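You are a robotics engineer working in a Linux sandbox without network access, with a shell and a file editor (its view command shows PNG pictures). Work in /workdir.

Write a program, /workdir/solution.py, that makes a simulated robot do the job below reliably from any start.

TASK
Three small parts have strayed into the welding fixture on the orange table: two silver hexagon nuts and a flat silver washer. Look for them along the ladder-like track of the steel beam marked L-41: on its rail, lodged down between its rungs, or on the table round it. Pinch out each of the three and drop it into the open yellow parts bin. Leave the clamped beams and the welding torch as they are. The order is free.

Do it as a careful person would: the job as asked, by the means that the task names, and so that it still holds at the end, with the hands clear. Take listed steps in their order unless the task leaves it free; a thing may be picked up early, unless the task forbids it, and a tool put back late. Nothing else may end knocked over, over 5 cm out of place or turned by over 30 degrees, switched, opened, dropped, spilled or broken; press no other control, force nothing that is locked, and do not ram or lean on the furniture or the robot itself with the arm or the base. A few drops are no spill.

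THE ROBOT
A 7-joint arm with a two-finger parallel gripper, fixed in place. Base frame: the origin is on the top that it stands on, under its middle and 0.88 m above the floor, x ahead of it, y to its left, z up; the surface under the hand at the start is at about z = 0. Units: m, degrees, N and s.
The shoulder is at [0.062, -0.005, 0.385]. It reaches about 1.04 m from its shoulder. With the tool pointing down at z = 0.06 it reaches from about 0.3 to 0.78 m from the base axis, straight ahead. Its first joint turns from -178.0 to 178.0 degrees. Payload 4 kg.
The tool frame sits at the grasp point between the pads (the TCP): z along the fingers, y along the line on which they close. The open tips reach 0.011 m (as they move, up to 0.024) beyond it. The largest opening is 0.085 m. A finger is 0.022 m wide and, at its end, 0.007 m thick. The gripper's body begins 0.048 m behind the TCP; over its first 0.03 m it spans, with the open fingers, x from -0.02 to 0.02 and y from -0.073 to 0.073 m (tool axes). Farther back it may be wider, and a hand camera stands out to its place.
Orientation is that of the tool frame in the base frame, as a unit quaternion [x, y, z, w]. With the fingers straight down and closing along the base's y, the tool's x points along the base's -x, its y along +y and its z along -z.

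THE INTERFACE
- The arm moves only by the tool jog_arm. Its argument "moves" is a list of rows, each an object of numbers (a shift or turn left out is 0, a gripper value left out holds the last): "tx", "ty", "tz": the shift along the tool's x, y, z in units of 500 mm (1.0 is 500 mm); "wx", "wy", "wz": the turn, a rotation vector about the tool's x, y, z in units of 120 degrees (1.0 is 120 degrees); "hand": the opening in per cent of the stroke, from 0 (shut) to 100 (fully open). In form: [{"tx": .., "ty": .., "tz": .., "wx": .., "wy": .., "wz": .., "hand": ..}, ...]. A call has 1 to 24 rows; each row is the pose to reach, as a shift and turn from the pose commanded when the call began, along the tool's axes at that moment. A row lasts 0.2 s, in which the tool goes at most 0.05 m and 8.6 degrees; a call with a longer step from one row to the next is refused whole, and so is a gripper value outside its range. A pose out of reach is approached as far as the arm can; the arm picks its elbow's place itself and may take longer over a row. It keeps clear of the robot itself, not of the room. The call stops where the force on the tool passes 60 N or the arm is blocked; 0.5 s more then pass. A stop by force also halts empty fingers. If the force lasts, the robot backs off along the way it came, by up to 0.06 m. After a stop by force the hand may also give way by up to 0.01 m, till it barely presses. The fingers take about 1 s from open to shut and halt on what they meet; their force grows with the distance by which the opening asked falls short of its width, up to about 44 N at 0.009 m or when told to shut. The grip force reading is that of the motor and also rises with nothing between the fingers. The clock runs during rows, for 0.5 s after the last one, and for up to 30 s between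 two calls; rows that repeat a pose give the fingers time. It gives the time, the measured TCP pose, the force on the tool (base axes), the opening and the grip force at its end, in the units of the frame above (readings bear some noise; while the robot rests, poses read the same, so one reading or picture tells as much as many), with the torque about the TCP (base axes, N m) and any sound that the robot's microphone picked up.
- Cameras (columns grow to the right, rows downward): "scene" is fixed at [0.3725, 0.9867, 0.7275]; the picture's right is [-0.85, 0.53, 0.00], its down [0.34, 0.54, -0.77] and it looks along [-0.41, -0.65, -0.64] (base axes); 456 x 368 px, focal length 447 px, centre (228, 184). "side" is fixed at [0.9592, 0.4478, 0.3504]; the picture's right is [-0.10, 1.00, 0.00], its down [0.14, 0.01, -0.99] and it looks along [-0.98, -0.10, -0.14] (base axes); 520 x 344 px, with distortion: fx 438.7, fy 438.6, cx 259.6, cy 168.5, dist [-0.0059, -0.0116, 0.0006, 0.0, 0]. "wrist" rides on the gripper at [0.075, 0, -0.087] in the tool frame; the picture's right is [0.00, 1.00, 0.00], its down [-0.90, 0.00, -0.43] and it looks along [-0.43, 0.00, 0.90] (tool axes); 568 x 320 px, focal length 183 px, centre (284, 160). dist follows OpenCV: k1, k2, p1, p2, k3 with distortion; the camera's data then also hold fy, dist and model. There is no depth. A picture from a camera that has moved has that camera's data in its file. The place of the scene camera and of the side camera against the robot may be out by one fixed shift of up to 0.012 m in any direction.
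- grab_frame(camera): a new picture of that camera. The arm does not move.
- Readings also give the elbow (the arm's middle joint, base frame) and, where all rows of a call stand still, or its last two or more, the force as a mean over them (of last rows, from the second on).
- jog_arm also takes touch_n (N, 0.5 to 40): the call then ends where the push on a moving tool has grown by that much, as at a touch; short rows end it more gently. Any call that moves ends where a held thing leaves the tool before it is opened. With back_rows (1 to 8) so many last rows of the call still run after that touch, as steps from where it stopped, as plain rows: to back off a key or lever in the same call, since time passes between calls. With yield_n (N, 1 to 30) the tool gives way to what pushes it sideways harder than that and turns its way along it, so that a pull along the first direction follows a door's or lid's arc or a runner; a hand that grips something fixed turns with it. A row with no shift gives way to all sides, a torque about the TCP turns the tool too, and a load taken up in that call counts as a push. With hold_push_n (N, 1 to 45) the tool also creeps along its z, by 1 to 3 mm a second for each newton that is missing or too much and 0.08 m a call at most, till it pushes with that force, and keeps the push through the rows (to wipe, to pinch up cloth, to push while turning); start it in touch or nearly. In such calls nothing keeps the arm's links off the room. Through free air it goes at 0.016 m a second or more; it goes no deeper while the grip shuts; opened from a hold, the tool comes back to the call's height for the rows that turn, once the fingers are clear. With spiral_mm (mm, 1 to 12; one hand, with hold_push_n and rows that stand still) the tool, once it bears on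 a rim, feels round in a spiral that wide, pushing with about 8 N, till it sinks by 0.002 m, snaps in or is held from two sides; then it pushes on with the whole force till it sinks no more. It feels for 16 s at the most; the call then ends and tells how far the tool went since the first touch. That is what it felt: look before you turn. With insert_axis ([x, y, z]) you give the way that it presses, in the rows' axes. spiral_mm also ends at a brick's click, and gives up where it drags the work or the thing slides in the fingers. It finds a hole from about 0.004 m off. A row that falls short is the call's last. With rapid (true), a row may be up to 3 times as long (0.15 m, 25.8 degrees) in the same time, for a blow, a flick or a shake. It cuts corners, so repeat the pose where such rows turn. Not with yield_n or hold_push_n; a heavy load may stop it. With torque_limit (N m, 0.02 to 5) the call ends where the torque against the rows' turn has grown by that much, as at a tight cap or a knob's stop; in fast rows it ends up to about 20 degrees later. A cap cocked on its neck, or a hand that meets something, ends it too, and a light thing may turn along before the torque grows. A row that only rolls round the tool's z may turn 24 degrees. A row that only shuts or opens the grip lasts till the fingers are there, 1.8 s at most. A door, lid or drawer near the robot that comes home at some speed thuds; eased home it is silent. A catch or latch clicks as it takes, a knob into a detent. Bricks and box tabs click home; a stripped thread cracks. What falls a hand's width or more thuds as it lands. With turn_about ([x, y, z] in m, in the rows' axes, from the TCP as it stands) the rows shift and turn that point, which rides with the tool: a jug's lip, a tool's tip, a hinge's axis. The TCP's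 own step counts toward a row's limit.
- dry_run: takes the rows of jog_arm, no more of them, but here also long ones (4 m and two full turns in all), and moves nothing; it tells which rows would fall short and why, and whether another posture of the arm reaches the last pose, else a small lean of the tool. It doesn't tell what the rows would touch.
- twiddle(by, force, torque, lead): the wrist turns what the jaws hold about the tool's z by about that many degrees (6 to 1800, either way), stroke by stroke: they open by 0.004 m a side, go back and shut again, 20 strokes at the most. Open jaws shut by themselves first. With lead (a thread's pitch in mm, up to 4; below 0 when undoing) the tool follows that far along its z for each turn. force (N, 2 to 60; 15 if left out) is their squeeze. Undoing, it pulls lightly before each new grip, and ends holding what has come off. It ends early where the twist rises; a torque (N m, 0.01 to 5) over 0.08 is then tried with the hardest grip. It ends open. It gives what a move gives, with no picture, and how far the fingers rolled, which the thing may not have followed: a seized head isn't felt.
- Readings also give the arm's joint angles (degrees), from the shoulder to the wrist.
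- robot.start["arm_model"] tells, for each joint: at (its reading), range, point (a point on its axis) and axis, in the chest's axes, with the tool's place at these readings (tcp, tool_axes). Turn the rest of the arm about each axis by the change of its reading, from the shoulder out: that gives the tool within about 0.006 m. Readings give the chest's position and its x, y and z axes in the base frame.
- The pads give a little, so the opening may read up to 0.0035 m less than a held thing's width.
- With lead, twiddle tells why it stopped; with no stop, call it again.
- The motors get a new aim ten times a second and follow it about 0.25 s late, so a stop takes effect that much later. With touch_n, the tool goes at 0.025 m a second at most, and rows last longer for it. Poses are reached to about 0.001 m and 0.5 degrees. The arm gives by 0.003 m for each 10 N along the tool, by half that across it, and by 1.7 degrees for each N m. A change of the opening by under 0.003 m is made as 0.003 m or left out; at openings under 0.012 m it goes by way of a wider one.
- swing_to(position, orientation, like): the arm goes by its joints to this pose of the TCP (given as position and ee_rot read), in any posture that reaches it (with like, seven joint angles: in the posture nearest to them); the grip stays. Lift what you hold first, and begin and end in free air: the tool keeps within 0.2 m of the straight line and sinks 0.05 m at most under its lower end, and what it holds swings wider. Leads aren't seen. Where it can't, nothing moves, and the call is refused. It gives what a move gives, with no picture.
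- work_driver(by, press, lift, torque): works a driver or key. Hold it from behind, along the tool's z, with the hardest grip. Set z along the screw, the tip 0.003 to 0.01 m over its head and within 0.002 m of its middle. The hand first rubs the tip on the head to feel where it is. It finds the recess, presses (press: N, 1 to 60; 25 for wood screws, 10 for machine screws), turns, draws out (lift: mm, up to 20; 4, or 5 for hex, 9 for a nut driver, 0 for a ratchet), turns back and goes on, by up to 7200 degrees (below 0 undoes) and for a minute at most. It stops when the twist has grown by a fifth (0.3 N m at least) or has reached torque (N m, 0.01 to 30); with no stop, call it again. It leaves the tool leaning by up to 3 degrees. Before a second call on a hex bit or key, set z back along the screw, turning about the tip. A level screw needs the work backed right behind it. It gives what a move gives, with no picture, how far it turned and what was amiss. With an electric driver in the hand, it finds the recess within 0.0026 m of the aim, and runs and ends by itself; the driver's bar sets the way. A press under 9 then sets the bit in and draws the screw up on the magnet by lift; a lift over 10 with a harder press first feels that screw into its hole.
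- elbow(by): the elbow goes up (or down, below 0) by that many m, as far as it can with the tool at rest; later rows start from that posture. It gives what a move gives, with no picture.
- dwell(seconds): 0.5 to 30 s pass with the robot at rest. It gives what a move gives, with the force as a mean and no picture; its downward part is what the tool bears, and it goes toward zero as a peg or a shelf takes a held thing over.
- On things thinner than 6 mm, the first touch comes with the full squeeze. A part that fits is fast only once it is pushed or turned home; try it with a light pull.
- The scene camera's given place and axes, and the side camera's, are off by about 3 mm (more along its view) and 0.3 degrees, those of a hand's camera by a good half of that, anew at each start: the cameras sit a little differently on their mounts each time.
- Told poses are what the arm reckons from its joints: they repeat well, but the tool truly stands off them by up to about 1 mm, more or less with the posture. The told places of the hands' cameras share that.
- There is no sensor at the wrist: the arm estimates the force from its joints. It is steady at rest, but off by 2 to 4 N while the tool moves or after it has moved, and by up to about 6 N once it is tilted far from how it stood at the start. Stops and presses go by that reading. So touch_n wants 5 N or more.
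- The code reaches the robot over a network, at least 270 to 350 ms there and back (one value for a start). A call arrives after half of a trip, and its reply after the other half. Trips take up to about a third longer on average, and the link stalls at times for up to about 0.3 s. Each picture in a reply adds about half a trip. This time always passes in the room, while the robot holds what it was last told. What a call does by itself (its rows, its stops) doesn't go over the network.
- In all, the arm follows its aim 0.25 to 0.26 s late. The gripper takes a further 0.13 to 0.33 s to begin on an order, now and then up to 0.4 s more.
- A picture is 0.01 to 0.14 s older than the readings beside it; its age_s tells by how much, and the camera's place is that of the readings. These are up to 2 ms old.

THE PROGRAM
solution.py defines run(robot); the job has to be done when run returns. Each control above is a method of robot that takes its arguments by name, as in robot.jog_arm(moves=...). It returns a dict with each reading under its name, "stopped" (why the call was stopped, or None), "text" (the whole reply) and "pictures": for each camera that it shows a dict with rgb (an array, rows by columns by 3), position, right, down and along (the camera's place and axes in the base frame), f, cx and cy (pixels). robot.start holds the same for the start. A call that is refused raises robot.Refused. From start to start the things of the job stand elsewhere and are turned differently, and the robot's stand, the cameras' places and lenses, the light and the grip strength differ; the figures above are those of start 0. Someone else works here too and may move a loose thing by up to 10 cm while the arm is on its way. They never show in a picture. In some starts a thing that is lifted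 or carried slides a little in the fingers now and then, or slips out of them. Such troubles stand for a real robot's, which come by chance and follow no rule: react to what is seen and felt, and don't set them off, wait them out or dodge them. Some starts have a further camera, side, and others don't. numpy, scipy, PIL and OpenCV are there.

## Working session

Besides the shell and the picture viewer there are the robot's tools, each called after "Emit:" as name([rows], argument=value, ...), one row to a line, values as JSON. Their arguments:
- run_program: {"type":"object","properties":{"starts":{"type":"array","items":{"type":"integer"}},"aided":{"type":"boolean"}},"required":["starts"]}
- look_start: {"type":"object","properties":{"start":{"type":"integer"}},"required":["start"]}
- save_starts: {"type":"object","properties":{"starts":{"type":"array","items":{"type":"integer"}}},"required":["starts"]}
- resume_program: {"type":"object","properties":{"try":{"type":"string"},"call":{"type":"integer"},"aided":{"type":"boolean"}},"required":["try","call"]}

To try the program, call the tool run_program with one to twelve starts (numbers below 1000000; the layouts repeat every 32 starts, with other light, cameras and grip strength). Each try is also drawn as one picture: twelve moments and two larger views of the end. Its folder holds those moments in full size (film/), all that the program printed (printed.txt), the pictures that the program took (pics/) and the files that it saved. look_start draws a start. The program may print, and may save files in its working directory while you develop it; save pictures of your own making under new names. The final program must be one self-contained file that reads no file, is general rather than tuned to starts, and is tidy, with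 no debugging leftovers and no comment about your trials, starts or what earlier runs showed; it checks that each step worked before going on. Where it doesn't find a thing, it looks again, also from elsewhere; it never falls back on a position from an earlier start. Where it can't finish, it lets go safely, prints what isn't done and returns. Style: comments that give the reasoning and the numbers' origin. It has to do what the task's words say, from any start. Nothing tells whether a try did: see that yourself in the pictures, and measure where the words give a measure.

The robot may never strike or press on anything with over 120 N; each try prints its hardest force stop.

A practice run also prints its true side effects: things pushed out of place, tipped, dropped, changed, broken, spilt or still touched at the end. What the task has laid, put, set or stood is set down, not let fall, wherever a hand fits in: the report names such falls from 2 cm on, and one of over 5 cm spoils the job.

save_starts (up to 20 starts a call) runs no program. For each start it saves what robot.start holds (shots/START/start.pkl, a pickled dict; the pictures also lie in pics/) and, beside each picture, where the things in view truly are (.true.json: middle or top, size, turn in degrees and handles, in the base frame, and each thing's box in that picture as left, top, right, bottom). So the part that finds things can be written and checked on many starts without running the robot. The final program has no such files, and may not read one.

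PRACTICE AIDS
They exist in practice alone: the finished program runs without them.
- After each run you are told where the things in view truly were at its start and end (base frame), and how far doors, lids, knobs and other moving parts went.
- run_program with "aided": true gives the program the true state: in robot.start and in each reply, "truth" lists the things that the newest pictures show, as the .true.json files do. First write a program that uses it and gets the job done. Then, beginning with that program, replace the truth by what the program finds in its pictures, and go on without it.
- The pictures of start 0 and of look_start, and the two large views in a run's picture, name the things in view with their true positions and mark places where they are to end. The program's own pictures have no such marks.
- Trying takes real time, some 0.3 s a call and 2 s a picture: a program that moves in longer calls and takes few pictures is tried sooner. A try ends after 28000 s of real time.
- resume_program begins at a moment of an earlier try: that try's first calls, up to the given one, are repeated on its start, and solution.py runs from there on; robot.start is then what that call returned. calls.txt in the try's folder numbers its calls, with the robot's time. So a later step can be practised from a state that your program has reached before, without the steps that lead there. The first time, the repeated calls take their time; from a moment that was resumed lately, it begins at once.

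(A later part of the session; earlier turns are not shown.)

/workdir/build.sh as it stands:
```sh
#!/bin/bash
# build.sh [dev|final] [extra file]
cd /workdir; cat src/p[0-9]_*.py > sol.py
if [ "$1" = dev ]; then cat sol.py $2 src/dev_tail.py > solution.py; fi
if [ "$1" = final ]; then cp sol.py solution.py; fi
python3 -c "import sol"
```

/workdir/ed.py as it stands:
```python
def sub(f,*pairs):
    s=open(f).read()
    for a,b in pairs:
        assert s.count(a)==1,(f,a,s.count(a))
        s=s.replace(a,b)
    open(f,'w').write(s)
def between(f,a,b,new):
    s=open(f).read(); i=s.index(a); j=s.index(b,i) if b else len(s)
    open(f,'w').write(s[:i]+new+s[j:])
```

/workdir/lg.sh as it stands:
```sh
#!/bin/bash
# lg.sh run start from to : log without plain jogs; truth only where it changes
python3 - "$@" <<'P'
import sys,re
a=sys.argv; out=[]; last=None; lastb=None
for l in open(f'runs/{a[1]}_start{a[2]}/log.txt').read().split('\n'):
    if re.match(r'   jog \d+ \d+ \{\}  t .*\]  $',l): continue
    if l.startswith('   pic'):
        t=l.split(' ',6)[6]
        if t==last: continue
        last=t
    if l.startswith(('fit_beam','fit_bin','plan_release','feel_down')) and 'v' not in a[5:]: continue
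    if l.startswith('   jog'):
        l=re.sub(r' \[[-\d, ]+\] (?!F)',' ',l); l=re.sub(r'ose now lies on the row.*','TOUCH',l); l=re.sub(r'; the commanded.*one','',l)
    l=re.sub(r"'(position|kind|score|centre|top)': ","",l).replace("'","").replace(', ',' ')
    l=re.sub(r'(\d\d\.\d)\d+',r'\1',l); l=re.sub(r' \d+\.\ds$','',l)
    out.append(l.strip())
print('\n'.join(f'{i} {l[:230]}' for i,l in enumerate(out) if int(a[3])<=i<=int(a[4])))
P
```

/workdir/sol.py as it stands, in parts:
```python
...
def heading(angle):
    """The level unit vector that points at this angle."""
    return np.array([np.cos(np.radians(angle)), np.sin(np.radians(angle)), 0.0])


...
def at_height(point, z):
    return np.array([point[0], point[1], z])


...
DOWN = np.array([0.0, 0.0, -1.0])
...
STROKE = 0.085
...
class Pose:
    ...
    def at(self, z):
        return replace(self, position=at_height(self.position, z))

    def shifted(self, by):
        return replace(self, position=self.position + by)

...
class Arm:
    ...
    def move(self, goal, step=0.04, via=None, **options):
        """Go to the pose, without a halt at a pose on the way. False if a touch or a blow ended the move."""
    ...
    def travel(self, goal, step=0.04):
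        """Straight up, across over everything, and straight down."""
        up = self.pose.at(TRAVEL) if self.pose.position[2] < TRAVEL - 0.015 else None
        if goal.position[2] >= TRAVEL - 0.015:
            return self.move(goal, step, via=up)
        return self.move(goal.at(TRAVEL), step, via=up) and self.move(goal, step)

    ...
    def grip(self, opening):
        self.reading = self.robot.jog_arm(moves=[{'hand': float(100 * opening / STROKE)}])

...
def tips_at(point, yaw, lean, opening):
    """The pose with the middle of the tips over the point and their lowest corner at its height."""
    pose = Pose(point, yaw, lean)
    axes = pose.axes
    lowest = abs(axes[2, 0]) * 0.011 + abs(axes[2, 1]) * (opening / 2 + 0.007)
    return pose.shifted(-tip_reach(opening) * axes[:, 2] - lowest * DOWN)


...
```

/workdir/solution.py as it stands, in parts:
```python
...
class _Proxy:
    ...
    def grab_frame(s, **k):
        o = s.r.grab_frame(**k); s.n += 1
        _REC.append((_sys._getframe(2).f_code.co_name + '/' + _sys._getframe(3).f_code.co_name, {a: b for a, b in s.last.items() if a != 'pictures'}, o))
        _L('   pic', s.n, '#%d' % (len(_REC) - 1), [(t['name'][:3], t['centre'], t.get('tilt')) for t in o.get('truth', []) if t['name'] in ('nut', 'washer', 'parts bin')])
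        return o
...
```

```bash
cd /workdir; ./lg.sh 027 75 0 200 | grep -v "^[0-9]* spot_aslant \[\]\|sightings \[\]" | sed 's/(par [^)]*)//; s/(was [^)]*)//; s/(nut \[0.032 0.568[^)]*)//' | cut -c1-170 | sed -n '8,125p'
```

```text
13 spot_aslant [[0.2028 0.4252 0.008] [0.283 0.404 0.008]]
16 peer [{nut [0.2487 0.4678 0.008] 0.0} [[0.2408 0.3006 0.0] [0.2408 0.4696 0.0]]]
17 plan_hook [{[0.2487 0.4935 0.0517] yaw: 0.0 lean: [-0.0 47.0 -0.0]} [0.0 -0.045 0.0]]
18 jog 39 1 {} 85.0 t 198.0 [0.3607 0.3182 0.1828] F [1.0 0.7 0.3] 0.0848 0.1
19 jog 41 3 {touch_n: 8}  t 207.1 [0.2481 0.4605 0.0815] F [1.5 1.8 3.8] 0.0848 0.0
20 jog 42 1 {touch_n: 8}  t 209.5 [0.2489 0.4893 0.056] F [0.8 -0.1 3.1] 0.0848 0.0
21 jog 43 13 {touch_n: 5}  t 213.0 [0.249 0.4981 0.0478] F [2.5 -0.6 5.1] 0.0853 0.6
22 drag None
23 pic 47 #19 [(nut [0.248 0.472 0.004] 0)   ]
25 spot_aslant [[0.2284 0.5779 0.008] [0.2286 0.5921 0.008] [0.2479 0.4721 0.008] [0.2464 0.5851 0.008] [0.2468 0.578 0.008]]
26 spot_aslant [[0.2481 0.472 0.008]]
27 spot_aslant [[0.3327 0.4762 0.008]]
28 spot_aslant [[0.2729 0.4754 0.008] [0.3521 0.4558 0.008]]
30 spot_aslant [[0.2011 0.4108 0.008] [0.2482 0.4686 0.008] [0.2827 0.3921 0.008]]
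33 peer [{nut [0.2481 0.472 0.008] 0.0} [[0.2408 0.3006 0.0] [0.2408 0.4696 0.0]]]
34 plan_hook [{[0.2481 0.4977 0.0517] yaw: 0.0 lean: [-0.0 47.0 -0.0]} [0.0 -0.05 0.0]]
35 jog 64 1 {} 85.0 t 242.7 [0.3604 0.3626 0.1828] F [0.8 3.6 -0.9] 0.0848 0.0
36 jog 66 3 {touch_n: 8}  t 251.8 [0.2483 0.4642 0.0817] F [-0.8 1.8 3.1] 0.0848 0.0
37 jog 67 1 {touch_n: 8}  t 254.2 [0.2475 0.4929 0.0559] F [1.4 0.7 2.6] 0.0848 0.0
38 jog 68 14 {touch_n: 5}  t 257.5 [0.2483 0.5006 0.0504] F [1.2 1.6 5.0] 0.0848 0.0 TOUCH
39 jog 70 13 {touch_n: 20}  t 262.1 [0.2481 0.4503 0.0468] F [0.2 1.6 2.2] 0.0848 0.0
40 drag None
41 pic 74 #28 [(nut [0.249 0.46 0.004] 0)   ]
43 spot_aslant [[0.249 0.4611 0.008]]
44 spot_aslant [[0.249 0.4602 0.008]]
45 spot_aslant [[0.1691 0.3505 0.008]]
46 spot_aslant [[0.347 0.4552 0.008]]
47 spot_aslant [[0.2835 0.4108 0.008]]
48 spot_aslant [[0.2455 0.4556 0.008] [0.2819 0.3877 0.008]]
51 peer [{nut [0.249 0.4602 0.008] 0.0} [[0.2408 0.3006 0.0] [0.2408 0.4696 0.0]]]
52 plan_hook [{[0.249 0.4957 0.0442] yaw: 0.0 lean: [-0.0 33.0 -0.0]} [0.0 -0.04 0.0]]
53 jog 91 1 {} 85.0 t 293.4 [0.36 0.3673 0.1825] F [3.3 1.0 -0.4] 0.0848 0.1
54 jog 93 3 {touch_n: 8}  t 302.1 [0.2488 0.4711 0.0819] F [0.7 2.7 2.6] 0.0848 0.1
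55 jog 94 1 {touch_n: 8}  t 304.5 [0.2487 0.4924 0.0484] F [1.5 -0.3 2.3] 0.0848 0.0
56 jog 95 13 {touch_n: 5}  t 308.0 [0.2491 0.4984 0.0394] F [0.6 -1.0 3.8] 0.0855 1.1
57 drag None
58 pic 99 #37 [(nut [0.249 0.464 0.004] 0)   ]
60 spot_aslant [[0.2488 0.4646 0.008] [0.2455 0.5895 0.008] [0.2459 0.5794 0.008]]
61 spot_aslant [[0.2283 0.6034 0.008] [0.2487 0.4643 0.008] [0.2499 0.5754 0.008]]
64 spot_aslant [[0.2003 0.4358 0.008] [0.2489 0.46 0.008]]
65 spot_aslant [[0.2019 0.413 0.008] [0.2204 0.3975 0.008] [0.2297 0.4049 0.008] [0.2821 0.3909 0.008]]
68 peer [{nut [0.2489 0.46 0.008] 0.0} [[0.2408 0.3006 0.0] [0.2408 0.4696 0.0]]]
69 plan_hook [{[0.2489 0.4955 0.0442] yaw: 0.0 lean: [-0.0 33.0 -0.0]} [0.0 -0.04 0.0]]
70 jog 116 1 {} 85.0 t 338.4 [0.3614 0.3551 0.1828] F [0.6 2.0 -0.5] 0.0848 0.1
71 jog 118 3 {touch_n: 8}  t 347.1 [0.248 0.4718 0.0819] F [0.2 2.1 1.9] 0.0848 0.1
72 jog 119 1 {touch_n: 8}  t 349.5 [0.2492 0.4923 0.0487] F [0.1 2.4 2.1] 0.0848 0.0
73 jog 120 13 {touch_n: 5}  t 353.3 [0.2488 0.4991 0.0413] F [-0.1 2.2 3.8] 0.0853 0.1 TOUCH
74 jog 122 10 {touch_n: 20}  t 357.4 [0.2479 0.4584 0.0377] F [2.4 2.7 2.0] 0.0848 0.0
75 drag None
76 pic 126 #46 [(nut [0.25 0.457 0.004] 0)   ]
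78 spot_aslant [[0.2495 0.4582 0.008] [0.255 0.6034 0.008]]
79 spot_aslant [[0.2499 0.4571 0.008]]
80 spot_aslant [[0.1693 0.352 0.008]]
81 spot_aslant [[0.2721 0.4782 0.008] [0.352 0.4586 0.008]]
83 spot_aslant [[0.2507 0.4538 0.008] [0.2817 0.3907 0.008]]
86 peer [{nut [0.2499 0.4571 0.008] 0.0} [[0.2408 0.3006 0.0] [0.2408 0.4696 0.0]]]
87 plan_hook [{[0.2459 0.4927 0.0442] yaw: 0.0 lean: [-0.0 33.0 -0.0]} [0.0 -0.04 0.0]]
88 jog 143 1 {} 85.0 t 390.3 [0.36 0.3555 0.1825] F [3.0 1.4 -0.7] 0.0848 0.0
89 jog 145 3 {touch_n: 8}  t 399.2 [0.2468 0.4685 0.0819] F [-0.9 2.3 1.9] 0.0848 0.1
90 jog 146 1 {touch_n: 8}  t 401.6 [0.2465 0.4893 0.049] F [0.1 -0.2 0.5] 0.0848 0.0
91 jog 147 13 {touch_n: 5}  t 404.5 [0.2457 0.4933 0.0431] F [1.1 1.7 2.1] 0.0848 0.1 TOUCH
92 jog 149 10 {touch_n: 20}  t 408.5 [0.2451 0.4536 0.04] F [1.2 3.9 0.9] 0.0848 0.0
93 drag None
94 pic 153 #55 [(nut [0.25 0.443 0.004] 0)   ]
95 sightings [{nut [0.2506 0.4421 0.008] 160.2}]
96 measure [{nut [0.2497 0.4426 0.0082] 155.3} [-0.0003 -0.0007] [. . .]]
97 find_rungs [[0.2402 0.3016 0.0] [0.241 0.4706 0.0]]
98 plan_hook None
99 plan_grasp None
100 plan_bin_slide None
101 plan_drag [{[0.2402 0.4321 0.0337] yaw: 14.7 lean: [5.5946 37.6 0.0]} [0.0051 -0.0193 0.0]]
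102 jog 160 1 {} 0.0 t 438.0 [0.3215 0.4182 0.184] F [-0.2 3.4 -2.4] 0.0 33.4
103 jog 162 3 {touch_n: 8}  t 448.6 [0.2385 0.432 0.0776] F [-0.4 2.6 1.9] 0.0 32.6
104 jog 163 1 {touch_n: 8}  t 451.0 [0.2405 0.4319 0.0399] F [0.1 1.7 0.3] 0.0 32.5
105 jog 164 14 {touch_n: 5}  t 454.8 [0.2413 0.4329 0.0297] F [0.3 3.5 0.8] 0.0 32.9 TOUCH
106 jog 166 6 {touch_n: 20}  t 458.0 [0.244 0.4135 0.0283] F [0.0 5.3 5.3] 0.0 32.9
107 drag None
108 pic 170 #59 [(nut [0.257 0.426 0.004] 0)   ]
109 sightings [{nut [0.2568 0.426 0.008] 167.9}]
110 measure [{nut [0.2565 0.4259 0.0066] 166.8} [-0.0 -0.0] [. . .]]
111 find_rungs [[0.2408 0.3009 0.0] [0.2408 0.4709 0.0]]
112 plan_hook None
113 plan_grasp None
114 plan_bin_slide None
115 plan_drag [{[0.2514 0.426 0.0341] yaw: 0.0 lean: [5.0 14.0 0.0]} [-0.0129 -0.0483 0.0]]
116 jog 175 1 {} 0.0 t 477.5 [0.1821 0.4716 0.183] F [1.1 0.4 -0.6] 0.0 33.1
117 jog 177 3 {touch_n: 8}  t 483.7 [0.251 0.4265 0.0791] F [-0.2 2.7 -0.2] 0.0 32.7
118 jog 178 1 {touch_n: 8}  t 486.1 [0.2514 0.4261 0.0397] F [1.5 1.7 0.2] 0.0 33.2
119 jog 179 13 {touch_n: 5}  t 489.4 [0.2513 0.4263 0.0325] F [0.7 2.2 -0.1] 0.0 33.4 TOUCH
120 jog 181 13 {touch_n: 20}  t 493.9 [0.2398 0.3801 0.0315] F [3.9 8.2 7.8] 0.0 32.8
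121 drag None
122 pic 185 #62 [(nut [0.247 0.383 0.004] 0)   ]
123 sightings [{nut [0.2475 0.382 0.008] 184.9}]
124 sightings [{nut [0.2462 0.3816 0.008] 195.4}]
125 measure [{nut [0.2465 0.3822 0.0068] 195.1} [0.0 0.0] [. . .]]
126 find_rungs [[0.2403 0.3002 0.0] [0.2403 0.4702 0.0]]
127 plan_hook None
128 plan_grasp {[0.2435 0.3822 0.0239] yaw: 0.0 lean: [0.0 0.0 0.0]}
129 jog 192 1 {} 27.0 t 508.4 [0.1712 0.4267 0.1833] F [0.2 0.7 -0.7] 0.0267 0.1
130 jog 194 2 {touch_n: 8}  t 512.7 [0.2435 0.3828 0.1247] F [1.8 3.1 0.5] 0.0267 0.2
131 jog 196 3 {touch_n: 8}  t 518.0 [0.2426 0.3821 0.0295] F [1.7 1.9 0.5] 0.0267 0.0
132 jog 197 11 {touch_n: 5}  t 520.8 [0.2444 0.3828 0.0239] F [2.2 1.6 0.9] 0.0267 0.2 TOUCH
133 jog 198 1 {} 0.0 t 522.4 [0.2443 0.3832 0.0244] F [1.8 1.4 0.6] 0.0164 41.3
134 pick True
135 pic 201 #67 [(nut [0.034 0.647 0.158] 16)   ]
136 jog 202 2 {touch_n: 6}  t 530.6 [0.0318 0.6398 0.1343] F [0.8 2.1 -0.6] 0.016 40.2
137 pic 203 #68 [(nut [0.034 0.646 0.117] 16)   ]
138 jog 204 2 {touch_n: 6}  t 534.7 [0.031 0.641 0.0695] F [0.4 2.1 1.1] 0.016 41.1
139 jog 205 1 {} 27.0 t 536.2 [0.0311 0.641 0.0694] F [0.5 2.2 1.2] 0.0272 0.0
140 deliver True
141 pic 208 #69 [(nut [0.005 0.554 0.012] 90)   ]
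142 parts_in_bin [[0.0039 0.5519 0.008] [0.0322 0.5672 0.008] [0.0218 0.6059 0.008]]
143 
```

```bash
cd /workdir; cat > src/x_cur.py <<'P'

def run(robot):
    arm=Arm(robot); out=open('hook.txt','w')
    def nut(near):
        o=robot.grab_frame(camera='wrist')
        c=[t for t in o['truth'] if t['name']=='nut']
        return min(c,key=lambda t:np.linalg.norm(np.array(t['centre'])-near),default=None)
    p=np.array([0.202,0.615,0.074])
    for _ in range(3):
        arm.travel(Pose(at_height(p,0.175),0)); arm.grip(0.028); p=np.array(nut(p)['centre'])
        g=tips_at(at_height(p,0.07),0,np.zeros(3),0.028); arm.move(g.at(0.11)); arm.move(g.at(0.09),step=0.002,touch_n=5); arm.grip(0)
        if arm.opening>0.01: break
        arm.grip(0.028)
    p=np.array([0.06,0.50,0.004]); arm.travel(Pose(at_height(p,0.175),0)); arm.move(Pose(at_height(p,0.027),0),touch_n=6); arm.grip(0.03); arm.move(arm.pose.at(0.15)); arm.grip(STROKE)
    for slant,press in ((47,1),(47,3),(47,6),(40,1),(40,3),(40,6),(33,1),(33,3),(33,6),(25,3),(25,6),(19,3)):
        p=np.array(nut(p)['centre']); s=1 if p[1]<0.49 else -1
        lower=(STROKE/2+0.007)*np.cos(np.radians(slant))
        side=heading(90*s)
        pose=tips_at(at_height(p,0.008)-lower*side,0,-slant*side,STROKE)
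        arm.move(pose.shifted([0,0,0.05])); arm.move(pose.shifted([0,0,0.004]),step=0.01); f0=arm.reading['force']
        arm.move(pose.shifted(DOWN*press/1000),step=0.002); f1=arm.reading['force']; z1=arm.pose.position[2]-pose.position[2]; w=arm.opening
        q=np.array(nut(p)['centre'])
        arm.move(pose.shifted(DOWN*press/1000+0.03*side),step=0.004); f2=arm.reading['force']
        arm.move(arm.pose.shifted([0,0,0.05])); r=np.array(nut(p)['centre'])
        print(slant,press,s,f0,f1,f2,round(z1*1000,1),w,np.round((q-p)*1000*s),np.round((r-p)*1000*s),file=out,flush=True)
P
./build.sh; cat sol.py src/x_cur.py > solution.py
```

```text
(no output)
```

Emit:
run_program(starts=[2], aided=true)

```text
start 2: the program ran to its end; ended at 174 s after 115 calls; force stops 0; side effects: none; picture: runs/028_start2/film.png
truly, at the start (base frame, m): nut middle [0.235, 0.45, 0.004], turned -90.0 degrees; parts bin middle [-0.008, 0.767, 0.063], turned -144.0 degrees; nut middle [0.202, 0.615, 0.074], turned -90.0 degrees; washer middle [0.192, 0.315, 0.071], turned -90.0 degrees; steel beam workpiece middle [0.222, 0.465, 0.045], turned -90.0 degrees; side pusher pad middle [0.307, 0.215, 0.05], slid to 0.001 (shut -0.022, open 0.003); side pusher pad middle [0.307, 0.675, 0.05], slid to 0.001 (shut -0.022, open 0.003)
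truly, at the end (base frame, m): nut middle [0.235, 0.45, 0.004], turned -90.0 degrees; parts bin middle [-0.008, 0.767, 0.063], turned -144.0 degrees; nut middle [0.062, 0.486, 0.004], turned -61.0 degrees; washer middle [0.192, 0.315, 0.071], turned -90.0 degrees; steel beam workpiece middle [0.222, 0.465, 0.045], turned -90.0 degrees; side pusher pad middle [0.307, 0.675, 0.05], slid to 0.001 (shut -0.022, open 0.003); side pusher pad middle [0.307, 0.215, 0.05], slid to 0.001 (shut -0.022, open 0.003)
truly, parts that move: side pusher pad slides from -22 (shut) to 3 (open) mm: 1 at the start, 1 to 1 on the way, 1 at the end; toggle clamp arm turns from -3 (shut) to 78 (open) degrees: -0.1 at the start, -0.1 to -0.1 on the way, -0.1 at the end; side pusher valve lever turns from -50 (shut) to 50 (open) degrees: 50 at the start, 50 to 50 on the way, 50 at the end
```

```bash
cd /workdir; cat runs/028_start2/hook.txt
```

```text
47 1 -1 [2.4, -1.9, 1.3] [1.1, -1.6, 1.9] [0.2, -1.3, 1.7] -0.6 0.0852 [-0. -0. -0.] [ 1.  1. -0.]
47 3 -1 [1.2, -1.1, 1.0] [1.4, -2.6, 5.0] [0.6, 0.6, 1.3] -1.5 0.0856 [-0. -0. -0.] [-0. 14. -0.]
47 6 1 [-0.7, 1.1, -0.6] [-0.3, 2.1, 2.8] [-1.9, 1.0, 1.3] -4.3 0.0859 [0. 0. 0.] [1. 9. 0.]
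40 1 -1 [1.2, -1.4, 1.0] [1.8, -1.1, 4.0] [0.2, -2.2, 1.7] -0.9 0.0852 [ 1. -0. -0.] [ 1.  1. -0.]
40 3 -1 [0.9, -2.0, 1.3] [1.1, -2.6, 4.0] [1.3, -1.2, 2.5] -2.0 0.0856 [-0. -0. -0.] [-0. 15. -0.]
40 6 1 [0.0, 1.3, 0.1] [1.3, -0.7, 3.6] [-1.0, 0.0, 3.2] -4.5 0.0859 [0. 0. 0.] [ 1. 18.  0.]
33 1 -1 [1.9, -1.5, 0.5] [1.3, -0.1, 1.3] [2.5, -0.7, 2.6] -0.3 0.0852 [-0. -0. -0.] [-0. -0. -0.]
33 3 -1 [1.1, 0.3, 0.5] [1.0, -1.5, 5.9] [0.3, -1.0, 0.0] -1.8 0.0856 [-0. -0. -0.] [-0. 11. -0.]
33 6 1 [0.5, 1.5, 1.4] [-0.6, 2.0, 2.8] [-1.1, -0.1, 3.5] -4.7 0.0864 [1. 0. 0.] [ 1. 18.  0.]
25 3 -1 [0.1, -1.6, 3.0] [-0.8, -2.8, 6.7] [1.0, -1.1, 1.6] -1.7 0.0856 [-0. -1. -0.] [-0.  8. -0.]
25 6 -1 [0.6, -0.4, 2.4] [-0.2, -3.9, 5.7] [-0.3, 0.7, 4.0] -3.9 0.0864 [-0. -3. -0.] [-1. 19. -0.]
19 3 1 [-0.7, -0.9, 1.2] [-0.6, -0.6, 3.3] [-0.6, -1.0, 1.5] -1.3 0.0856 [0. 1. 0.] [ 0. 10.  0.]
```

```bash
cd /workdir; python3 - <<'P'
from ed import *
between('src/x_cur.py','    for slant,press in',None,'''    for slant,press,op in ((47,4.5,85),(47,9,85),(47,12,85),(40,6,85),(40,9,85),(40,12,85),(33,6,85),(33,9,85),(47,3,70),(47,6,70),(40,3,70),(40,6,70),(40,9,70),(33,6,60),(33,3,60),(40,6,85)):
        p=np.array(nut(p)['centre']); s=1 if p[1]<0.49 else -1; op/=1000; arm.grip(op)
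        lower=(op/2+0.007)*np.cos(np.radians(slant))
        side=heading(90*s)
        pose=tips_at(at_height(p,0.008)-lower*side,0,-slant*side,op)
        arm.move(pose.shifted([0,0,0.05])); arm.move(pose.shifted([0,0,0.004]),step=0.01); f0=arm.reading['force']
        arm.move(pose.shifted(DOWN*press/1000),step=0.002); f1=arm.reading['force']; z1=arm.pose.position[2]-pose.position[2]; w=arm.opening
        qs=[]
        for d in (0.015,0.03,0.045):
            arm.move(pose.shifted(DOWN*press/1000+d*side),step=0.004); f2=arm.reading['force']
            n=nut(p); qs.append(round((n['centre'][1]-p[1])*1000*s) if n else None)
        arm.move(arm.pose.shifted([0,0,0.05])); r=np.array(nut(p)['centre'])
        print(slant,press,op,s,f0[2],f1[2],f2[2],round(z1*1000,1),w,qs,np.round((r-p)*1000*s),file=out,flush=True)
''')
P
cat sol.py src/x_cur.py > solution.py
```

```text
(no output)
```

Emit:
run_program(starts=[2], aided=true)

```text
start 2: the program crashed; ended at 93 s after 64 calls; force stops 0; side effects: none; picture: runs/029_start2/film.png
truly, at the start (base frame, m): nut middle [0.235, 0.45, 0.004], turned -90.0 degrees; parts bin middle [-0.008, 0.767, 0.063], turned -144.0 degrees; nut middle [0.202, 0.615, 0.074], turned -90.0 degrees; washer middle [0.192, 0.315, 0.071], turned -90.0 degrees; steel beam workpiece middle [0.222, 0.465, 0.045], turned -90.0 degrees; side pusher pad middle [0.307, 0.215, 0.05], slid to 0.001 (shut -0.022, open 0.003); side pusher pad middle [0.307, 0.675, 0.05], slid to 0.001 (shut -0.022, open 0.003)
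truly, at the end (base frame, m): 
truly, parts that move: side pusher pad slides from -22 (shut) to 3 (open) mm: 1 at the start, 1 to 1 on the way, 1 at the end; toggle clamp arm turns from -3 (shut) to 78 (open) degrees: -0.1 at the start, -0.1 to -0.1 on the way, -0.1 at the end; side pusher valve lever turns from -50 (shut) to 50 (open) degrees: 50 at the start, 50 to 50 on the way, 50 at the end
Traceback (most recent call last):
  File "solution.py", line 1281, in run
    arm.move(arm.pose.shifted([0,0,0.05])); r=np.array(nut(p)['centre'])
                                                       ~~~~~~^^^^^^^^^^
TypeError: 'NoneType' object is not subscriptable
```

```bash
cd /workdir; cat runs/029_start2/hook.txt
```

```text
47 4.5 0.085 -1 2.5 4.4 1.6 -2.7 0.0859 [7, 17, 17] [-0. 17. -0.]
47 9 0.085 1 0.5 4.1 1.0 -6.3 0.0859 [3, 6, 6] [4. 6. 4.]
47 12 0.085 1 0.7 9.4 1.4 -8.5 0.0835 [4, -11, -11] [  0. -11.  -4.]
```

```bash
cd /workdir && ls && cat build.sh && wc -l src/*.py && cat src/p0_head.py src/p2_arm.py
```

```text
build.sh
data.py
e1.py
e2.py
e3.py
e4.py
e5.py
e6.py
e7.py
e_beam.py
e_bin.py
e_ring.py
ed.py
geo.py
lg.sh
lib0.py
lives.py
mkx.sh
mont.py
my
pics
rec.py
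runs
shots
sm.py
sol.py
sol_old.py
solution.py
src
src_v26
start0
summ.py
t1.py
t10.py
t11.py
t2.py
t3.py
t4.py
t5.py
t6.py
t7.py
t8.py
t9.py
#!/bin/bash
# build.sh [dev|final] [extra file]
cd /workdir; cat src/p[0-9]_*.py > sol.py
if [ "$1" = dev ]; then cat sol.py $2 src/dev_tail.py > solution.py; fi
if [ "$1" = final ]; then cp sol.py solution.py; fi
python3 -c "import sol"
   40 src/dev_tail.py
   78 src/p0_head.py
  302 src/p1_see.py
  169 src/p2_arm.py
  235 src/p3_plan.py
  471 src/p4_job.py
   41 src/x_carry.py
   27 src/x_cur.py
   31 src/x_drop.py
   42 src/x_hold.py
    8 src/x_mast.py
   31 src/x_settle.py
   21 src/x_wall.py
 1496 total
"""Pick two nuts and a washer out of the welding fixture and drop them into the yellow bin."""
from contextlib import suppress
from dataclasses import dataclass, field, replace
from itertools import product

import cv2
import numpy as np
from scipy import ndimage
from scipy.spatial.transform import Rotation

# ---------------------------------------------------------------------------------------------
# The things. Lengths in m, angles in degrees, heights above the table (z = 0).
# ---------------------------------------------------------------------------------------------

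# The beam's section, from the bin's side: a wide rail, the gap with the rungs, a thin strip.
# The rungs are square, so there are 40 mm of room under them; rail and strip leave 20 mm.
RAIL, GAP, STRIP, RUNG, BEAM_TOP = 0.050, 0.060, 0.010, 0.030, 0.070

# Behind the bin the table ends, this far from the middle of the gap.
TABLE_EDGE = 0.34

# The bin. One short wall, the front, is lower than the other three.
BIN_LENGTH, BIN_WIDTH, BIN_TOP, BIN_FRONT_TOP, BIN_FLOOR = 0.235, 0.150, 0.125, 0.068, 0.004


@dataclass(frozen=True)
class Kind:
    name: str
    hole: float       # radius of the hole
    inner: float      # the top face is whole out to this radius ...
    outer: float      # ... and nothing of the part lies beyond this one
    height: float
    opening: float    # of the jaws on the way down: about 4 mm of play a side
    contrast: float   # the least score, in grey levels, at which it counts as seen


# M10 nut: 16 mm across the flats, 18.5 mm across the corners. M12 washer: 24 x 13 x 2.5 mm.
# From above both score 60 to 200, and nothing else on the fixture over 25.
NUT = Kind('nut', 0.0043, 0.0080, 0.0093, 0.008, 0.027, 45)
WASHER = Kind('washer', 0.0065, 0.0120, 0.0120, 0.0025, 0.032, 45)
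# A nut on its side shows no hole, only one bright flat of 9 x 8 mm. Welds look like that up to 55.
TUMBLED = Kind('nut', 0.0, 0.0046, 0.0070, 0.016, 0.029, 65)
WANTED = (NUT, NUT, WASHER)


def heading(angle):
    """The level unit vector that points at this angle."""
    return np.array([np.cos(np.radians(angle)), np.sin(np.radians(angle)), 0.0])


def wrap(angle):
    return (angle + 180.0) % 360.0 - 180.0


def at_height(point, z):
    return np.array([point[0], point[1], z])


def level_distance(a, b):
    return float(np.hypot(a[0] - b[0], a[1] - b[1]))


def span(half, step):
    """Evenly spaced values from -half to half, with 0 in the middle."""
    count = int(round(half / step))
    return np.arange(-count, count + 1) * step


def grid(origin, angle, ahead, left):
    """Level points round the origin: rows go ahead at this angle, columns go to the left of it."""
    return (np.asarray(origin, float) + ahead[:, None, None] * heading(angle)
            + left[None, :, None] * heading(angle + 90))


def peak(scores):
    """The index of the highest score; unseen places (NaN) never win."""
    return np.unravel_index(np.argmax(np.nan_to_num(scores, nan=-np.inf)), scores.shape)


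# ---------------------------------------------------------------------------------------------
# The arm.
# ---------------------------------------------------------------------------------------------

DOWN = np.array([0.0, 0.0, -1.0])
SHOULDER = np.array([0.06, 0.0, 0.385])     # on the first joint's axis
WRIST_TO_TCP = 0.31
WRIST_RANGE = (0.246, 0.725)                # from the shoulder, with the elbow folded and stretched
ROLL_RANGE = 135                            # of the last joint's 175; a leaning elbow uses up the rest
MAST = np.array([-0.045, 0.17, 0.0])        # stands on the robot's own plate
CAMERA = np.array([0.075, 0.0, -0.087])     # in the tool frame
STROKE = 0.085
TRAVEL = BIN_TOP + 0.05                     # TCP height at which the tips clear all near the beam


def polar(point):
    """Distance and bearing from the first joint's axis."""
    x, y = point[0] - SHOULDER[0], point[1] - SHOULDER[1]
    return float(np.hypot(x, y)), float(np.degrees(np.arctan2(y, x)))


def cartesian(radius, bearing, z):
    return at_height(SHOULDER + radius * heading(bearing), z)


def tip_reach(opening):
    """How far the tips stand beyond the TCP: they swing on 57.5 mm links, 11 mm out when open."""
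    return np.sqrt(0.0575 ** 2 - (0.037 - (STROKE - opening) / 2) ** 2) - 0.033


@dataclass
class Pose:
    position: np.ndarray
    yaw: float        # where the tool's x, the camera's side, points
    lean: np.ndarray = field(default_factory=lambda: np.zeros(3))   # level; the fingers' slant

    @property
    def axes(self):
        upright = np.column_stack([heading(self.yaw), heading(self.yaw - 90), DOWN])
        return Rotation.from_rotvec(np.radians(np.cross(DOWN, self.lean))).as_matrix() @ upright

    @property
    def roll(self):
        """About what the last joint reads in this pose."""
        return wrap(self.yaw - polar(self.position)[1])

    def at(self, z):
        return replace(self, position=at_height(self.position, z))

    def shifted(self, by):
        return replace(self, position=self.position + by)

    def reachable(self, margin=0.0):
        wrist = np.linalg.norm(self.position - WRIST_TO_TCP * self.axes[:, 2] - SHOULDER)
        off_mast = level_distance(self.position, MAST) > 0.17 and polar(self.position)[1] < polar(MAST)[1] - 12
        in_range = WRIST_RANGE[0] + margin <= wrist <= WRIST_RANGE[1] - margin
        return off_mast and in_range and abs(self.roll) <= ROLL_RANGE


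def viewpoint(camera, yaw):
    """A pose with the camera at that point, leaning or turning only as the reach asks; None if there is none."""
    outward = heading(polar(camera)[1])
    choices = [(slant, turn) for slant in range(-20, 41, 2) for turn in (0, -30, 30, -60, 60, 180)]
    for slant, turn in sorted(choices, key=lambda choice: abs(choice[0]) + abs(choice[1]) / 6):
        pose = Pose(camera, yaw + turn, slant * outward)
        pose = pose.shifted(-pose.axes @ CAMERA)
        # What lies under the camera is 16 degrees from the picture's top and 29 from the fingers.
        if pose.reachable(0.01) and -6 < pose.lean @ heading(pose.yaw) < 22:
            return pose
    return None


def yaw_across(angle, camera):
    """The yaw that lays the picture's length along this angle, with the camera on the hand's far side."""
    return min((angle + 90, angle - 90), key=lambda yaw: abs(wrap(yaw - polar(camera)[1])))


def way_between(start, roll, goal, step):
    """Poses from start to goal round the first joint, turning the way that keeps the last one off its stops."""
    (radius, bearing), (goal_radius, goal_bearing) = polar(start.position), polar(goal.position)
    turn = goal_bearing - bearing + goal.roll - roll
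    change = np.array([goal_radius - radius, goal_bearing - bearing, goal.position[2] - start.position[2]])
    length = np.linalg.norm(change * [1, np.radians(max(radius, goal_radius)), 1])
    count = int(max(length / step, (abs(turn) + np.linalg.norm(goal.lean - start.lean)) / 8)) + 1
    return [Pose(cartesian(*([radius, bearing, start.position[2]] + share * change)),
                 start.yaw + share * turn, start.lean + share * (goal.lean - start.lean))
            for share in np.arange(1, count + 1) / count]


class Slipped(Exception):
    """The held part has left the fingers."""


class Arm:
    def __init__(self, robot):
        self.robot = robot
        self.reading = robot.start
        self.camera_shift = np.zeros(3)     # of the wrist camera from its told place, in the tool frame

    @property
    def pose(self):
        axes = Rotation.from_quat(self.reading['ee_rot']).as_matrix()
        slant = np.degrees(np.arccos(np.clip(axes[:, 2] @ DOWN, -1, 1)))
        lean = slant * heading(np.degrees(np.arctan2(axes[1, 2], axes[0, 2])))
        side = Rotation.from_rotvec(np.radians(np.cross(lean, DOWN))).apply(axes[:, 0])
        return Pose(np.array(self.reading['position']), np.degrees(np.arctan2(side[1], side[0])), lean)

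    @property
    def opening(self):
        return self.reading['grip_width']

    def move(self, goal, step=0.04, via=None, **options):
        """Go to the pose, without a halt at a pose on the way. False if a touch or a blow ended the move."""
        for _ in range(8):
            start = self.pose
            last_joint = self.reading['joint angles'][-1]
            roll = last_joint + wrap(start.roll - last_joint)
            poses = (way_between(start, roll, goal, step) if via is None else
                     way_between(start, roll, via, step) + way_between(via, via.roll, goal, step))
            via = None
            rows = []
            for pose in poses[:24]:
                shift = start.axes.T @ (pose.position - start.position) / 0.5
                spin = np.degrees(Rotation.from_matrix(start.axes.T @ pose.axes).as_rotvec()) / 120
                rows.append(dict(zip(('tx', 'ty', 'tz', 'wx', 'wy', 'wz'), map(float, [*shift, *spin]))))
                if np.linalg.norm(spin) > 1.3:      # a rotation vector flips at half a turn
                    break
            self.reading = self.robot.jog_arm(moves=rows, **options)
            if 'left the tool' in (self.reading['stopped'] or ''):
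                # With a light grip the robot may report a loss while the part still holds the jaws apart.
                if self.opening < 0.002 or self.grip_force() < 1:
                    raise Slipped
            elif self.reading['stopped']:
                return False
            elif len(rows) == len(poses):
                break
        return True

    def travel(self, goal, step=0.04):
        """Straight up, across over everything, and straight down."""
        up = self.pose.at(TRAVEL) if self.pose.position[2] < TRAVEL - 0.015 else None
        if goal.position[2] >= TRAVEL - 0.015:
            return self.move(goal, step, via=up)
        return self.move(goal.at(TRAVEL), step, via=up) and self.move(goal, step)

    def stands_at(self, goal):
        turn = Rotation.from_matrix(self.pose.axes.T @ goal.axes).magnitude()
        return np.linalg.norm(self.pose.position - goal.position) < 0.004 and turn < np.radians(1.5)

    def grip(self, opening):
        self.reading = self.robot.jog_arm(moves=[{'hand': float(100 * opening / STROKE)}])

    def grip_force(self):
        """The mean of three readings, since a single one is off by up to 1 N."""
        readings = [self.reading] + [self.robot.dwell(seconds=0.5) for _ in range(2)]
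        return np.mean([reading['grasp_force'] for reading in readings])

    def look(self):
        return View(self.robot.grab_frame(camera='wrist')['pictures']['wrist'], self.pose.axes, self.camera_shift)

    def look_from(self, camera, yaw):
        """A view from that point, or None if the hand can't be brought there."""
        pose = viewpoint(camera, yaw)
        if pose is None:
            return None
        self.travel(pose)
        return self.look()
```

```bash
cd /workdir && cat src/p3_plan.py
```

```text
# ---------------------------------------------------------------------------------------------
# Room for the hand. It comes straight down and every obstacle counts as solid down to the table,
# so a pose that is clear has a clear way to it. Only to reach under a rung does it go on sideways.
# ---------------------------------------------------------------------------------------------

@dataclass
class Block:
    centre: np.ndarray
    angle: float
    length: float     # at that angle
    width: float
    top: float
    underside: float = -1.0

    def distance(self, points):
        offset = points - self.centre
        gaps = np.array([abs(offset @ heading(self.angle)) - self.length / 2,
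                         abs(offset @ heading(self.angle + 90)) - self.width / 2,
                         np.maximum(points[..., 2] - self.top, self.underside - points[..., 2])])
        return np.linalg.norm(np.maximum(gaps, 0), axis=0) + np.minimum(gaps.max(axis=0), 0)


ROBOT_PLATE = Block(np.array([0.0, 0.08, 0.0]), 0, 0.245, 0.28, 0.11)
RIM_OPENING = 0.03      # of the jaws, to come down on both sides of the bin's thin wall
RUN_IN = 0.045          # the last stretch to a part that is to be dragged; it takes a tip under a rung


def beam_blocks(beam, rungs=(), underside=-1.0):
    return ([Block(beam.place(-(GAP + RAIL) / 2, 0), beam.angle, RAIL, 4.0, BEAM_TOP),
             Block(beam.place((GAP + STRIP) / 2, 0), beam.angle, STRIP, 4.0, BEAM_TOP)]
            + [Block(rung, beam.angle, GAP, RUNG, BEAM_TOP, underside) for rung in rungs])


def bin_block(parts_bin, top):
    return Block(parts_bin.centre, parts_bin.angle, BIN_LENGTH, BIN_WIDTH, top)


def bin_walls(parts_bin):
    wall, ledge = 0.006, 0.02     # a ledge runs along the inside of the back wall
    back, left = heading(parts_bin.angle), heading(parts_bin.angle + 90)
    return [Block(parts_bin.centre + offset, parts_bin.angle, length, width, top)
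            for offset, length, width, top in (
                (left * (BIN_WIDTH - wall) / 2, BIN_LENGTH, wall, BIN_TOP),
                (-left * (BIN_WIDTH - wall) / 2, BIN_LENGTH, wall, BIN_TOP),
                (back * (BIN_LENGTH - ledge) / 2, ledge, BIN_WIDTH, BIN_TOP),
                (-back * (BIN_LENGTH - wall) / 2, wall, BIN_WIDTH, BIN_FRONT_TOP))]


def hand_points(opening):
    """Points all over the hand, in the tool frame, so close together that no wall fits between them.

    Only the fully open jaws are left empty, for they are meant to go astride a rung.
    """
    # The fingers' outline: how far each stands out beyond its pad, by the height over the tips.
    heights = np.r_[0, 0.007, np.arange(0.012, 0.11, 0.006)]
    beyond = np.interp(heights, (0, 0.007, 0.036, 0.045, 0.069, 0.096), (0.007, 0.0135, 0.0135, 0.031, 0.04, 0.053))
    thickness = np.interp(heights, (0.007, 0.036), (0.011, 0.014))
    points = []
    for height, out, half in zip(heights, np.minimum(opening / 2 + beyond, 0.075), thickness):
        empty = opening == STROKE and height < 0.062
        places = (-out, -STROKE / 2, STROKE / 2, out) if empty else np.linspace(-out, out, int(out / 0.005) + 2)
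        points += [(x, y, tip_reach(opening) - height) for x in (-half, 0, half) for y in places]
    # The inner knuckles, the box behind them, the camera and the body.
    points += [(x, y, tip_reach(opening) - height)
               for x in (-0.0195, 0.0195) for y in span(0.03, 0.01) for height in (0.062, 0.085)]
    points += [(x, y, -0.086) for x in np.linspace(-0.057, 0.1, 24) for y in span(0.022, 0.011)]
    points += [(*(0.046 * heading(angle)[:2]), -0.106) for angle in range(0, 360, 10)]
    return np.array(points)


def tips_at(point, yaw, lean, opening):
    """The pose with the middle of the tips over the point and their lowest corner at its height."""
    pose = Pose(point, yaw, lean)
    axes = pose.axes
    lowest = abs(axes[2, 0]) * 0.011 + abs(axes[2, 1]) * (opening / 2 + 0.007)
    return pose.shifted(-tip_reach(opening) * axes[:, 2] - lowest * DOWN)


def clearance(pose, hand, blocks):
    points = pose.position + hand @ pose.axes.T
    return min((block.distance(points).min() for block in blocks), default=1.0)


def in_reach(pose, margin=0.0):
    return pose.reachable(margin) and pose.at(TRAVEL).reachable(margin)


def best_pose(options, opening, blocks, least, enough):
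    """Of (cost, point, yaw, lean) the cheapest pose with at least that much room round the hand.

    Each millimetre of room short of enough costs 1 more.
    """
    hand = hand_points(opening)
    best_cost, best = np.inf, None
    for cost, point, yaw, lean in sorted(options, key=lambda option: option[0]):
        if cost >= best_cost:
            break
        pose = tips_at(point, yaw, lean, opening)
        room = clearance(pose, hand, blocks)
        cost += 1000 * max(enough - room, 0)
        if room >= least and cost < best_cost and in_reach(pose):
            best_cost, best = cost, pose
    return best


def options_round(point, beam, asides, plays, slants, tilts, failed_yaws):
    """Ways to set the tips on a point, for best_pose.

    The pads may be off it by one of asides (mm) along their 22 mm width, and by one of plays (mm)
    along the jaws' line. Slants tip that line, tilts turn the hand about it.
    """
    options = []
    for turn in (*range(0, 360, 15), -5, 5, 175, 185):
        yaw = beam.angle + turn
        x, y = heading(yaw), heading(yaw - 90)
        # Closing along the beam keeps both tips on the rail, and the camera on the strip's side
        # sees best into the gap.
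        cost = 2 * abs(np.sin(np.radians(turn))) + abs(wrap(turn)) / 180
        cost += sum(3 for failed in failed_yaws if failed is not None and abs(wrap(yaw - failed)) < 20)
        options += [(cost + 0.06 * dx ** 2 + 0.5 * abs(dy) + 0.4 * abs(slant) + 0.2 * abs(tilt),
                     point + (dx * x + dy * y) / 1000, yaw, slant * y + tilt * x)
                    for dx in asides for dy in plays for slant in slants for tilt in tilts]
    return options


def plan_grasp(part, beam, blocks, failed_yaws):
    """A pose with the open tips round the part, on what it lies on; None if the hand has no room."""
    # The washer is so thin that only level tips catch it. A nut still has half its height in both
    # pads at a slant of 10 degrees, or at a tilt of 20.
    slants, tilts = ((0,), (0,)) if part.kind is WASHER else (span(10, 5), (-20, *span(10, 5), 20))
    options = options_round(at_height(part.top, part.floor), beam, span(6, 3), span(2, 2), slants, tilts, failed_yaws)
    return best_pose(options, part.kind.opening, blocks, least=0.0015, enough=0.005)


def plan_drag(part, beam, blocks, failed_yaws):
    """How to draw a cornered part into the open: (pose with the shut tips on it, way), or None."""
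    # The shut fingers widen by 30 degrees a side, so a slant of 35 lets their tips reach any wall.
    # Only their lower edge, 6 mm from their middle, presses straight down, so it must be on the part.
    pose = None
    for off_middle in (0, 3, 6):
        options = [option for slant in span(35, 7)
                   for option in options_round(part.top, beam, span(6, 3), [(6 - off_middle) * np.sign(slant)],
                                               [slant], span(15, 5), failed_yaws)]
        pose = pose or best_pose(options, 0, blocks, least=0.0005, enough=0.003)
    if pose is None:
        # Of a nut that lies half under the rail or the strip, the pads' narrow side still reaches the rim.
        options = options_round(part.top, beam, span(18, 1), [0], [0], span(10, 5), failed_yaws)
        pose = best_pose(options, 0, blocks, least=0.0015, enough=0.003)
    if pose is None:
        return None
    shut_hand, open_hand = hand_points(0), hand_points(part.kind.opening)

    def gain(way):
        grasps = [tips_at(at_height(part.top + way, part.floor), beam.angle + turn, np.zeros(3), part.kind.opening)
                  for turn in range(0, 360, 15)]
        room = max((clearance(grasp, open_hand, blocks) for grasp in grasps if in_reach(grasp, 0.01)), default=-1.0)
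        return min(room, 0.008) + 0.05 * min((block.distance(part.top + way) for block in blocks), default=0.0)

    turns = (90, -90) if part.floor > BEAM_TOP / 2 else range(0, 360, 15)     # never off the rail
    ways = [length * heading(beam.angle + turn) for length in (0.02, 0.035, 0.05) for turn in turns]
    ways = [way for way in ways if in_reach(pose.shifted(way))
            and all(clearance(pose.shifted(share * way), shut_hand, blocks) > 0 for share in (0.25, 0.5, 0.75, 1))]
    return (pose, max(ways, key=gain)) if ways else None


def plan_hook(part, beam, cell):
    """How to bring a nut under or behind a rung toward the cell between two rungs: (pose, way), or None.

    The open jaws go astride the rung at a slant, so that the lower finger's tip reaches up to 22 mm
    under it. That draws the nut out from the cell's side, or else pushes it nearer from the far side.
    """
    rung = min(cell, key=lambda rung: level_distance(rung, part.top))
    home = beam.angle + 90 * np.sign((np.mean(cell, axis=0) - rung) @ heading(beam.angle + 90))
    if not -0.05 < (part.top - rung) @ heading(home) < RUNG / 2 + 0.005:
        return None
    hand, solid, hollow = hand_points(STROKE), beam_blocks(beam, cell), beam_blocks(beam, cell, BEAM_TOP - RUNG)
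    # The longest way first. The tip may stand some millimetres off the nut's middle, if it must.
    for side, length, slant, back, aside, yaw in product(
            (home, home + 180), np.arange(0.055, 0.009, -0.005), (47, 33, 19), (0, 0.003, 0.006),
            sorted(span(0.012, 0.004), key=abs), (beam.angle, beam.angle + 180)):
        lower_tip = (STROKE / 2 + 0.007) * np.cos(np.radians(slant))
        point = part.top + (back - lower_tip) * heading(side) + aside * heading(beam.angle)
        pose, way = tips_at(point, yaw, -slant * heading(side), STROKE), length * heading(home)
        inside = [pose, pose.shifted(way)]
        outside = [end.shifted(-RUN_IN * pose.axes[:, 2]) for end in inside]
        if (all(in_reach(end) for end in inside + outside) and all(clearance(end, hand, hollow) > 0.002 for end in inside)
                and all(clearance(end, hand, solid) > 0.002 for end in outside)):
            return pose, way
    return None


def plan_rim_grasp(parts_bin, way):
    """A pose with the open tips astride a long wall, from which the bin can be slid that way; or None."""
    outward = heading(polar(parts_bin.centre)[1])
    spots = grid(at_height(parts_bin.centre, BIN_TOP - 0.02), parts_bin.angle, np.array([0, 0.04, -0.04]),
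                 np.array([-1, 1]) * (BIN_WIDTH / 2 - 0.002)).reshape(-1, 3)
    poses = (tips_at(spot, parts_bin.angle + turn, slant * outward, RIM_OPENING)
             for slant in (0, 3, 6, 9) for spot in spots for turn in (0, 180))
    return next((pose for pose in poses if in_reach(pose) and in_reach(pose.shifted(way))), None)


def plan_bin_slide(part, parts_bin, beam):
    """The way to slide the bin off a part that lies against it, or None if that wouldn't help."""
    outline = bin_block(parts_bin, BIN_TOP)
    now = outline.distance(part.top)
    base = grid(parts_bin.centre, parts_bin.angle, span(BIN_LENGTH / 2, 0.0025), span(BIN_WIDTH / 2, 0.0025))

    def allowed(way):
        on_table = beam.coordinates(parts_bin.centre + way)[0] > 0.035 - TABLE_EDGE
        free = all(block.distance(base + way).min() > 0.005 for block in [*beam_blocks(beam), ROBOT_PLATE])
        return on_table and free and plan_rim_grasp(parts_bin, way) is not None

    # 32 mm gives the hand room, and is well short of the 50 mm that count as out of place.
    ways = [0.032 * heading(angle) for angle in range(0, 360, 15)] if now < 0.04 else []
    ways = [way for way in ways if outline.distance(part.top - way) > now + 0.012 and allowed(way)]
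    return max(ways, key=lambda way: outline.distance(part.top - way), default=None)


def plan_release(parts_bin, opening, contents, yaw):
    """A pose inside the bin, low enough that nothing bounces out, and off the parts already there."""
    outward = heading(polar(parts_bin.centre)[1])
    spots = grid(parts_bin.centre, parts_bin.angle, span(0.06, 0.02), span(0.036, 0.018)).reshape(-1, 3)
    options = []
    for spot in spots:
        cost = 50 * level_distance(spot, parts_bin.centre)
        cost += sum(400 * max(0.036 - level_distance(spot, other), 0) for other in contents)
        # The jaws go along the bin's length, where the knuckles have room. With the tips 36 mm up
        # they pass over a nut that stands on another.
        options += [(cost + 0.1 * slant + 300 * height + abs(wrap(turned - yaw)) / 180,
                     at_height(spot, BIN_FLOOR + height), turned, slant * outward)
                    for turned in (parts_bin.angle + 90, parts_bin.angle - 90)
                    for slant in range(0, 41, 4) for height in (0.036, 0.048, 0.08, BIN_TOP)]
    return best_pose(options, opening, bin_walls(parts_bin), least=0.012, enough=0.024)
```

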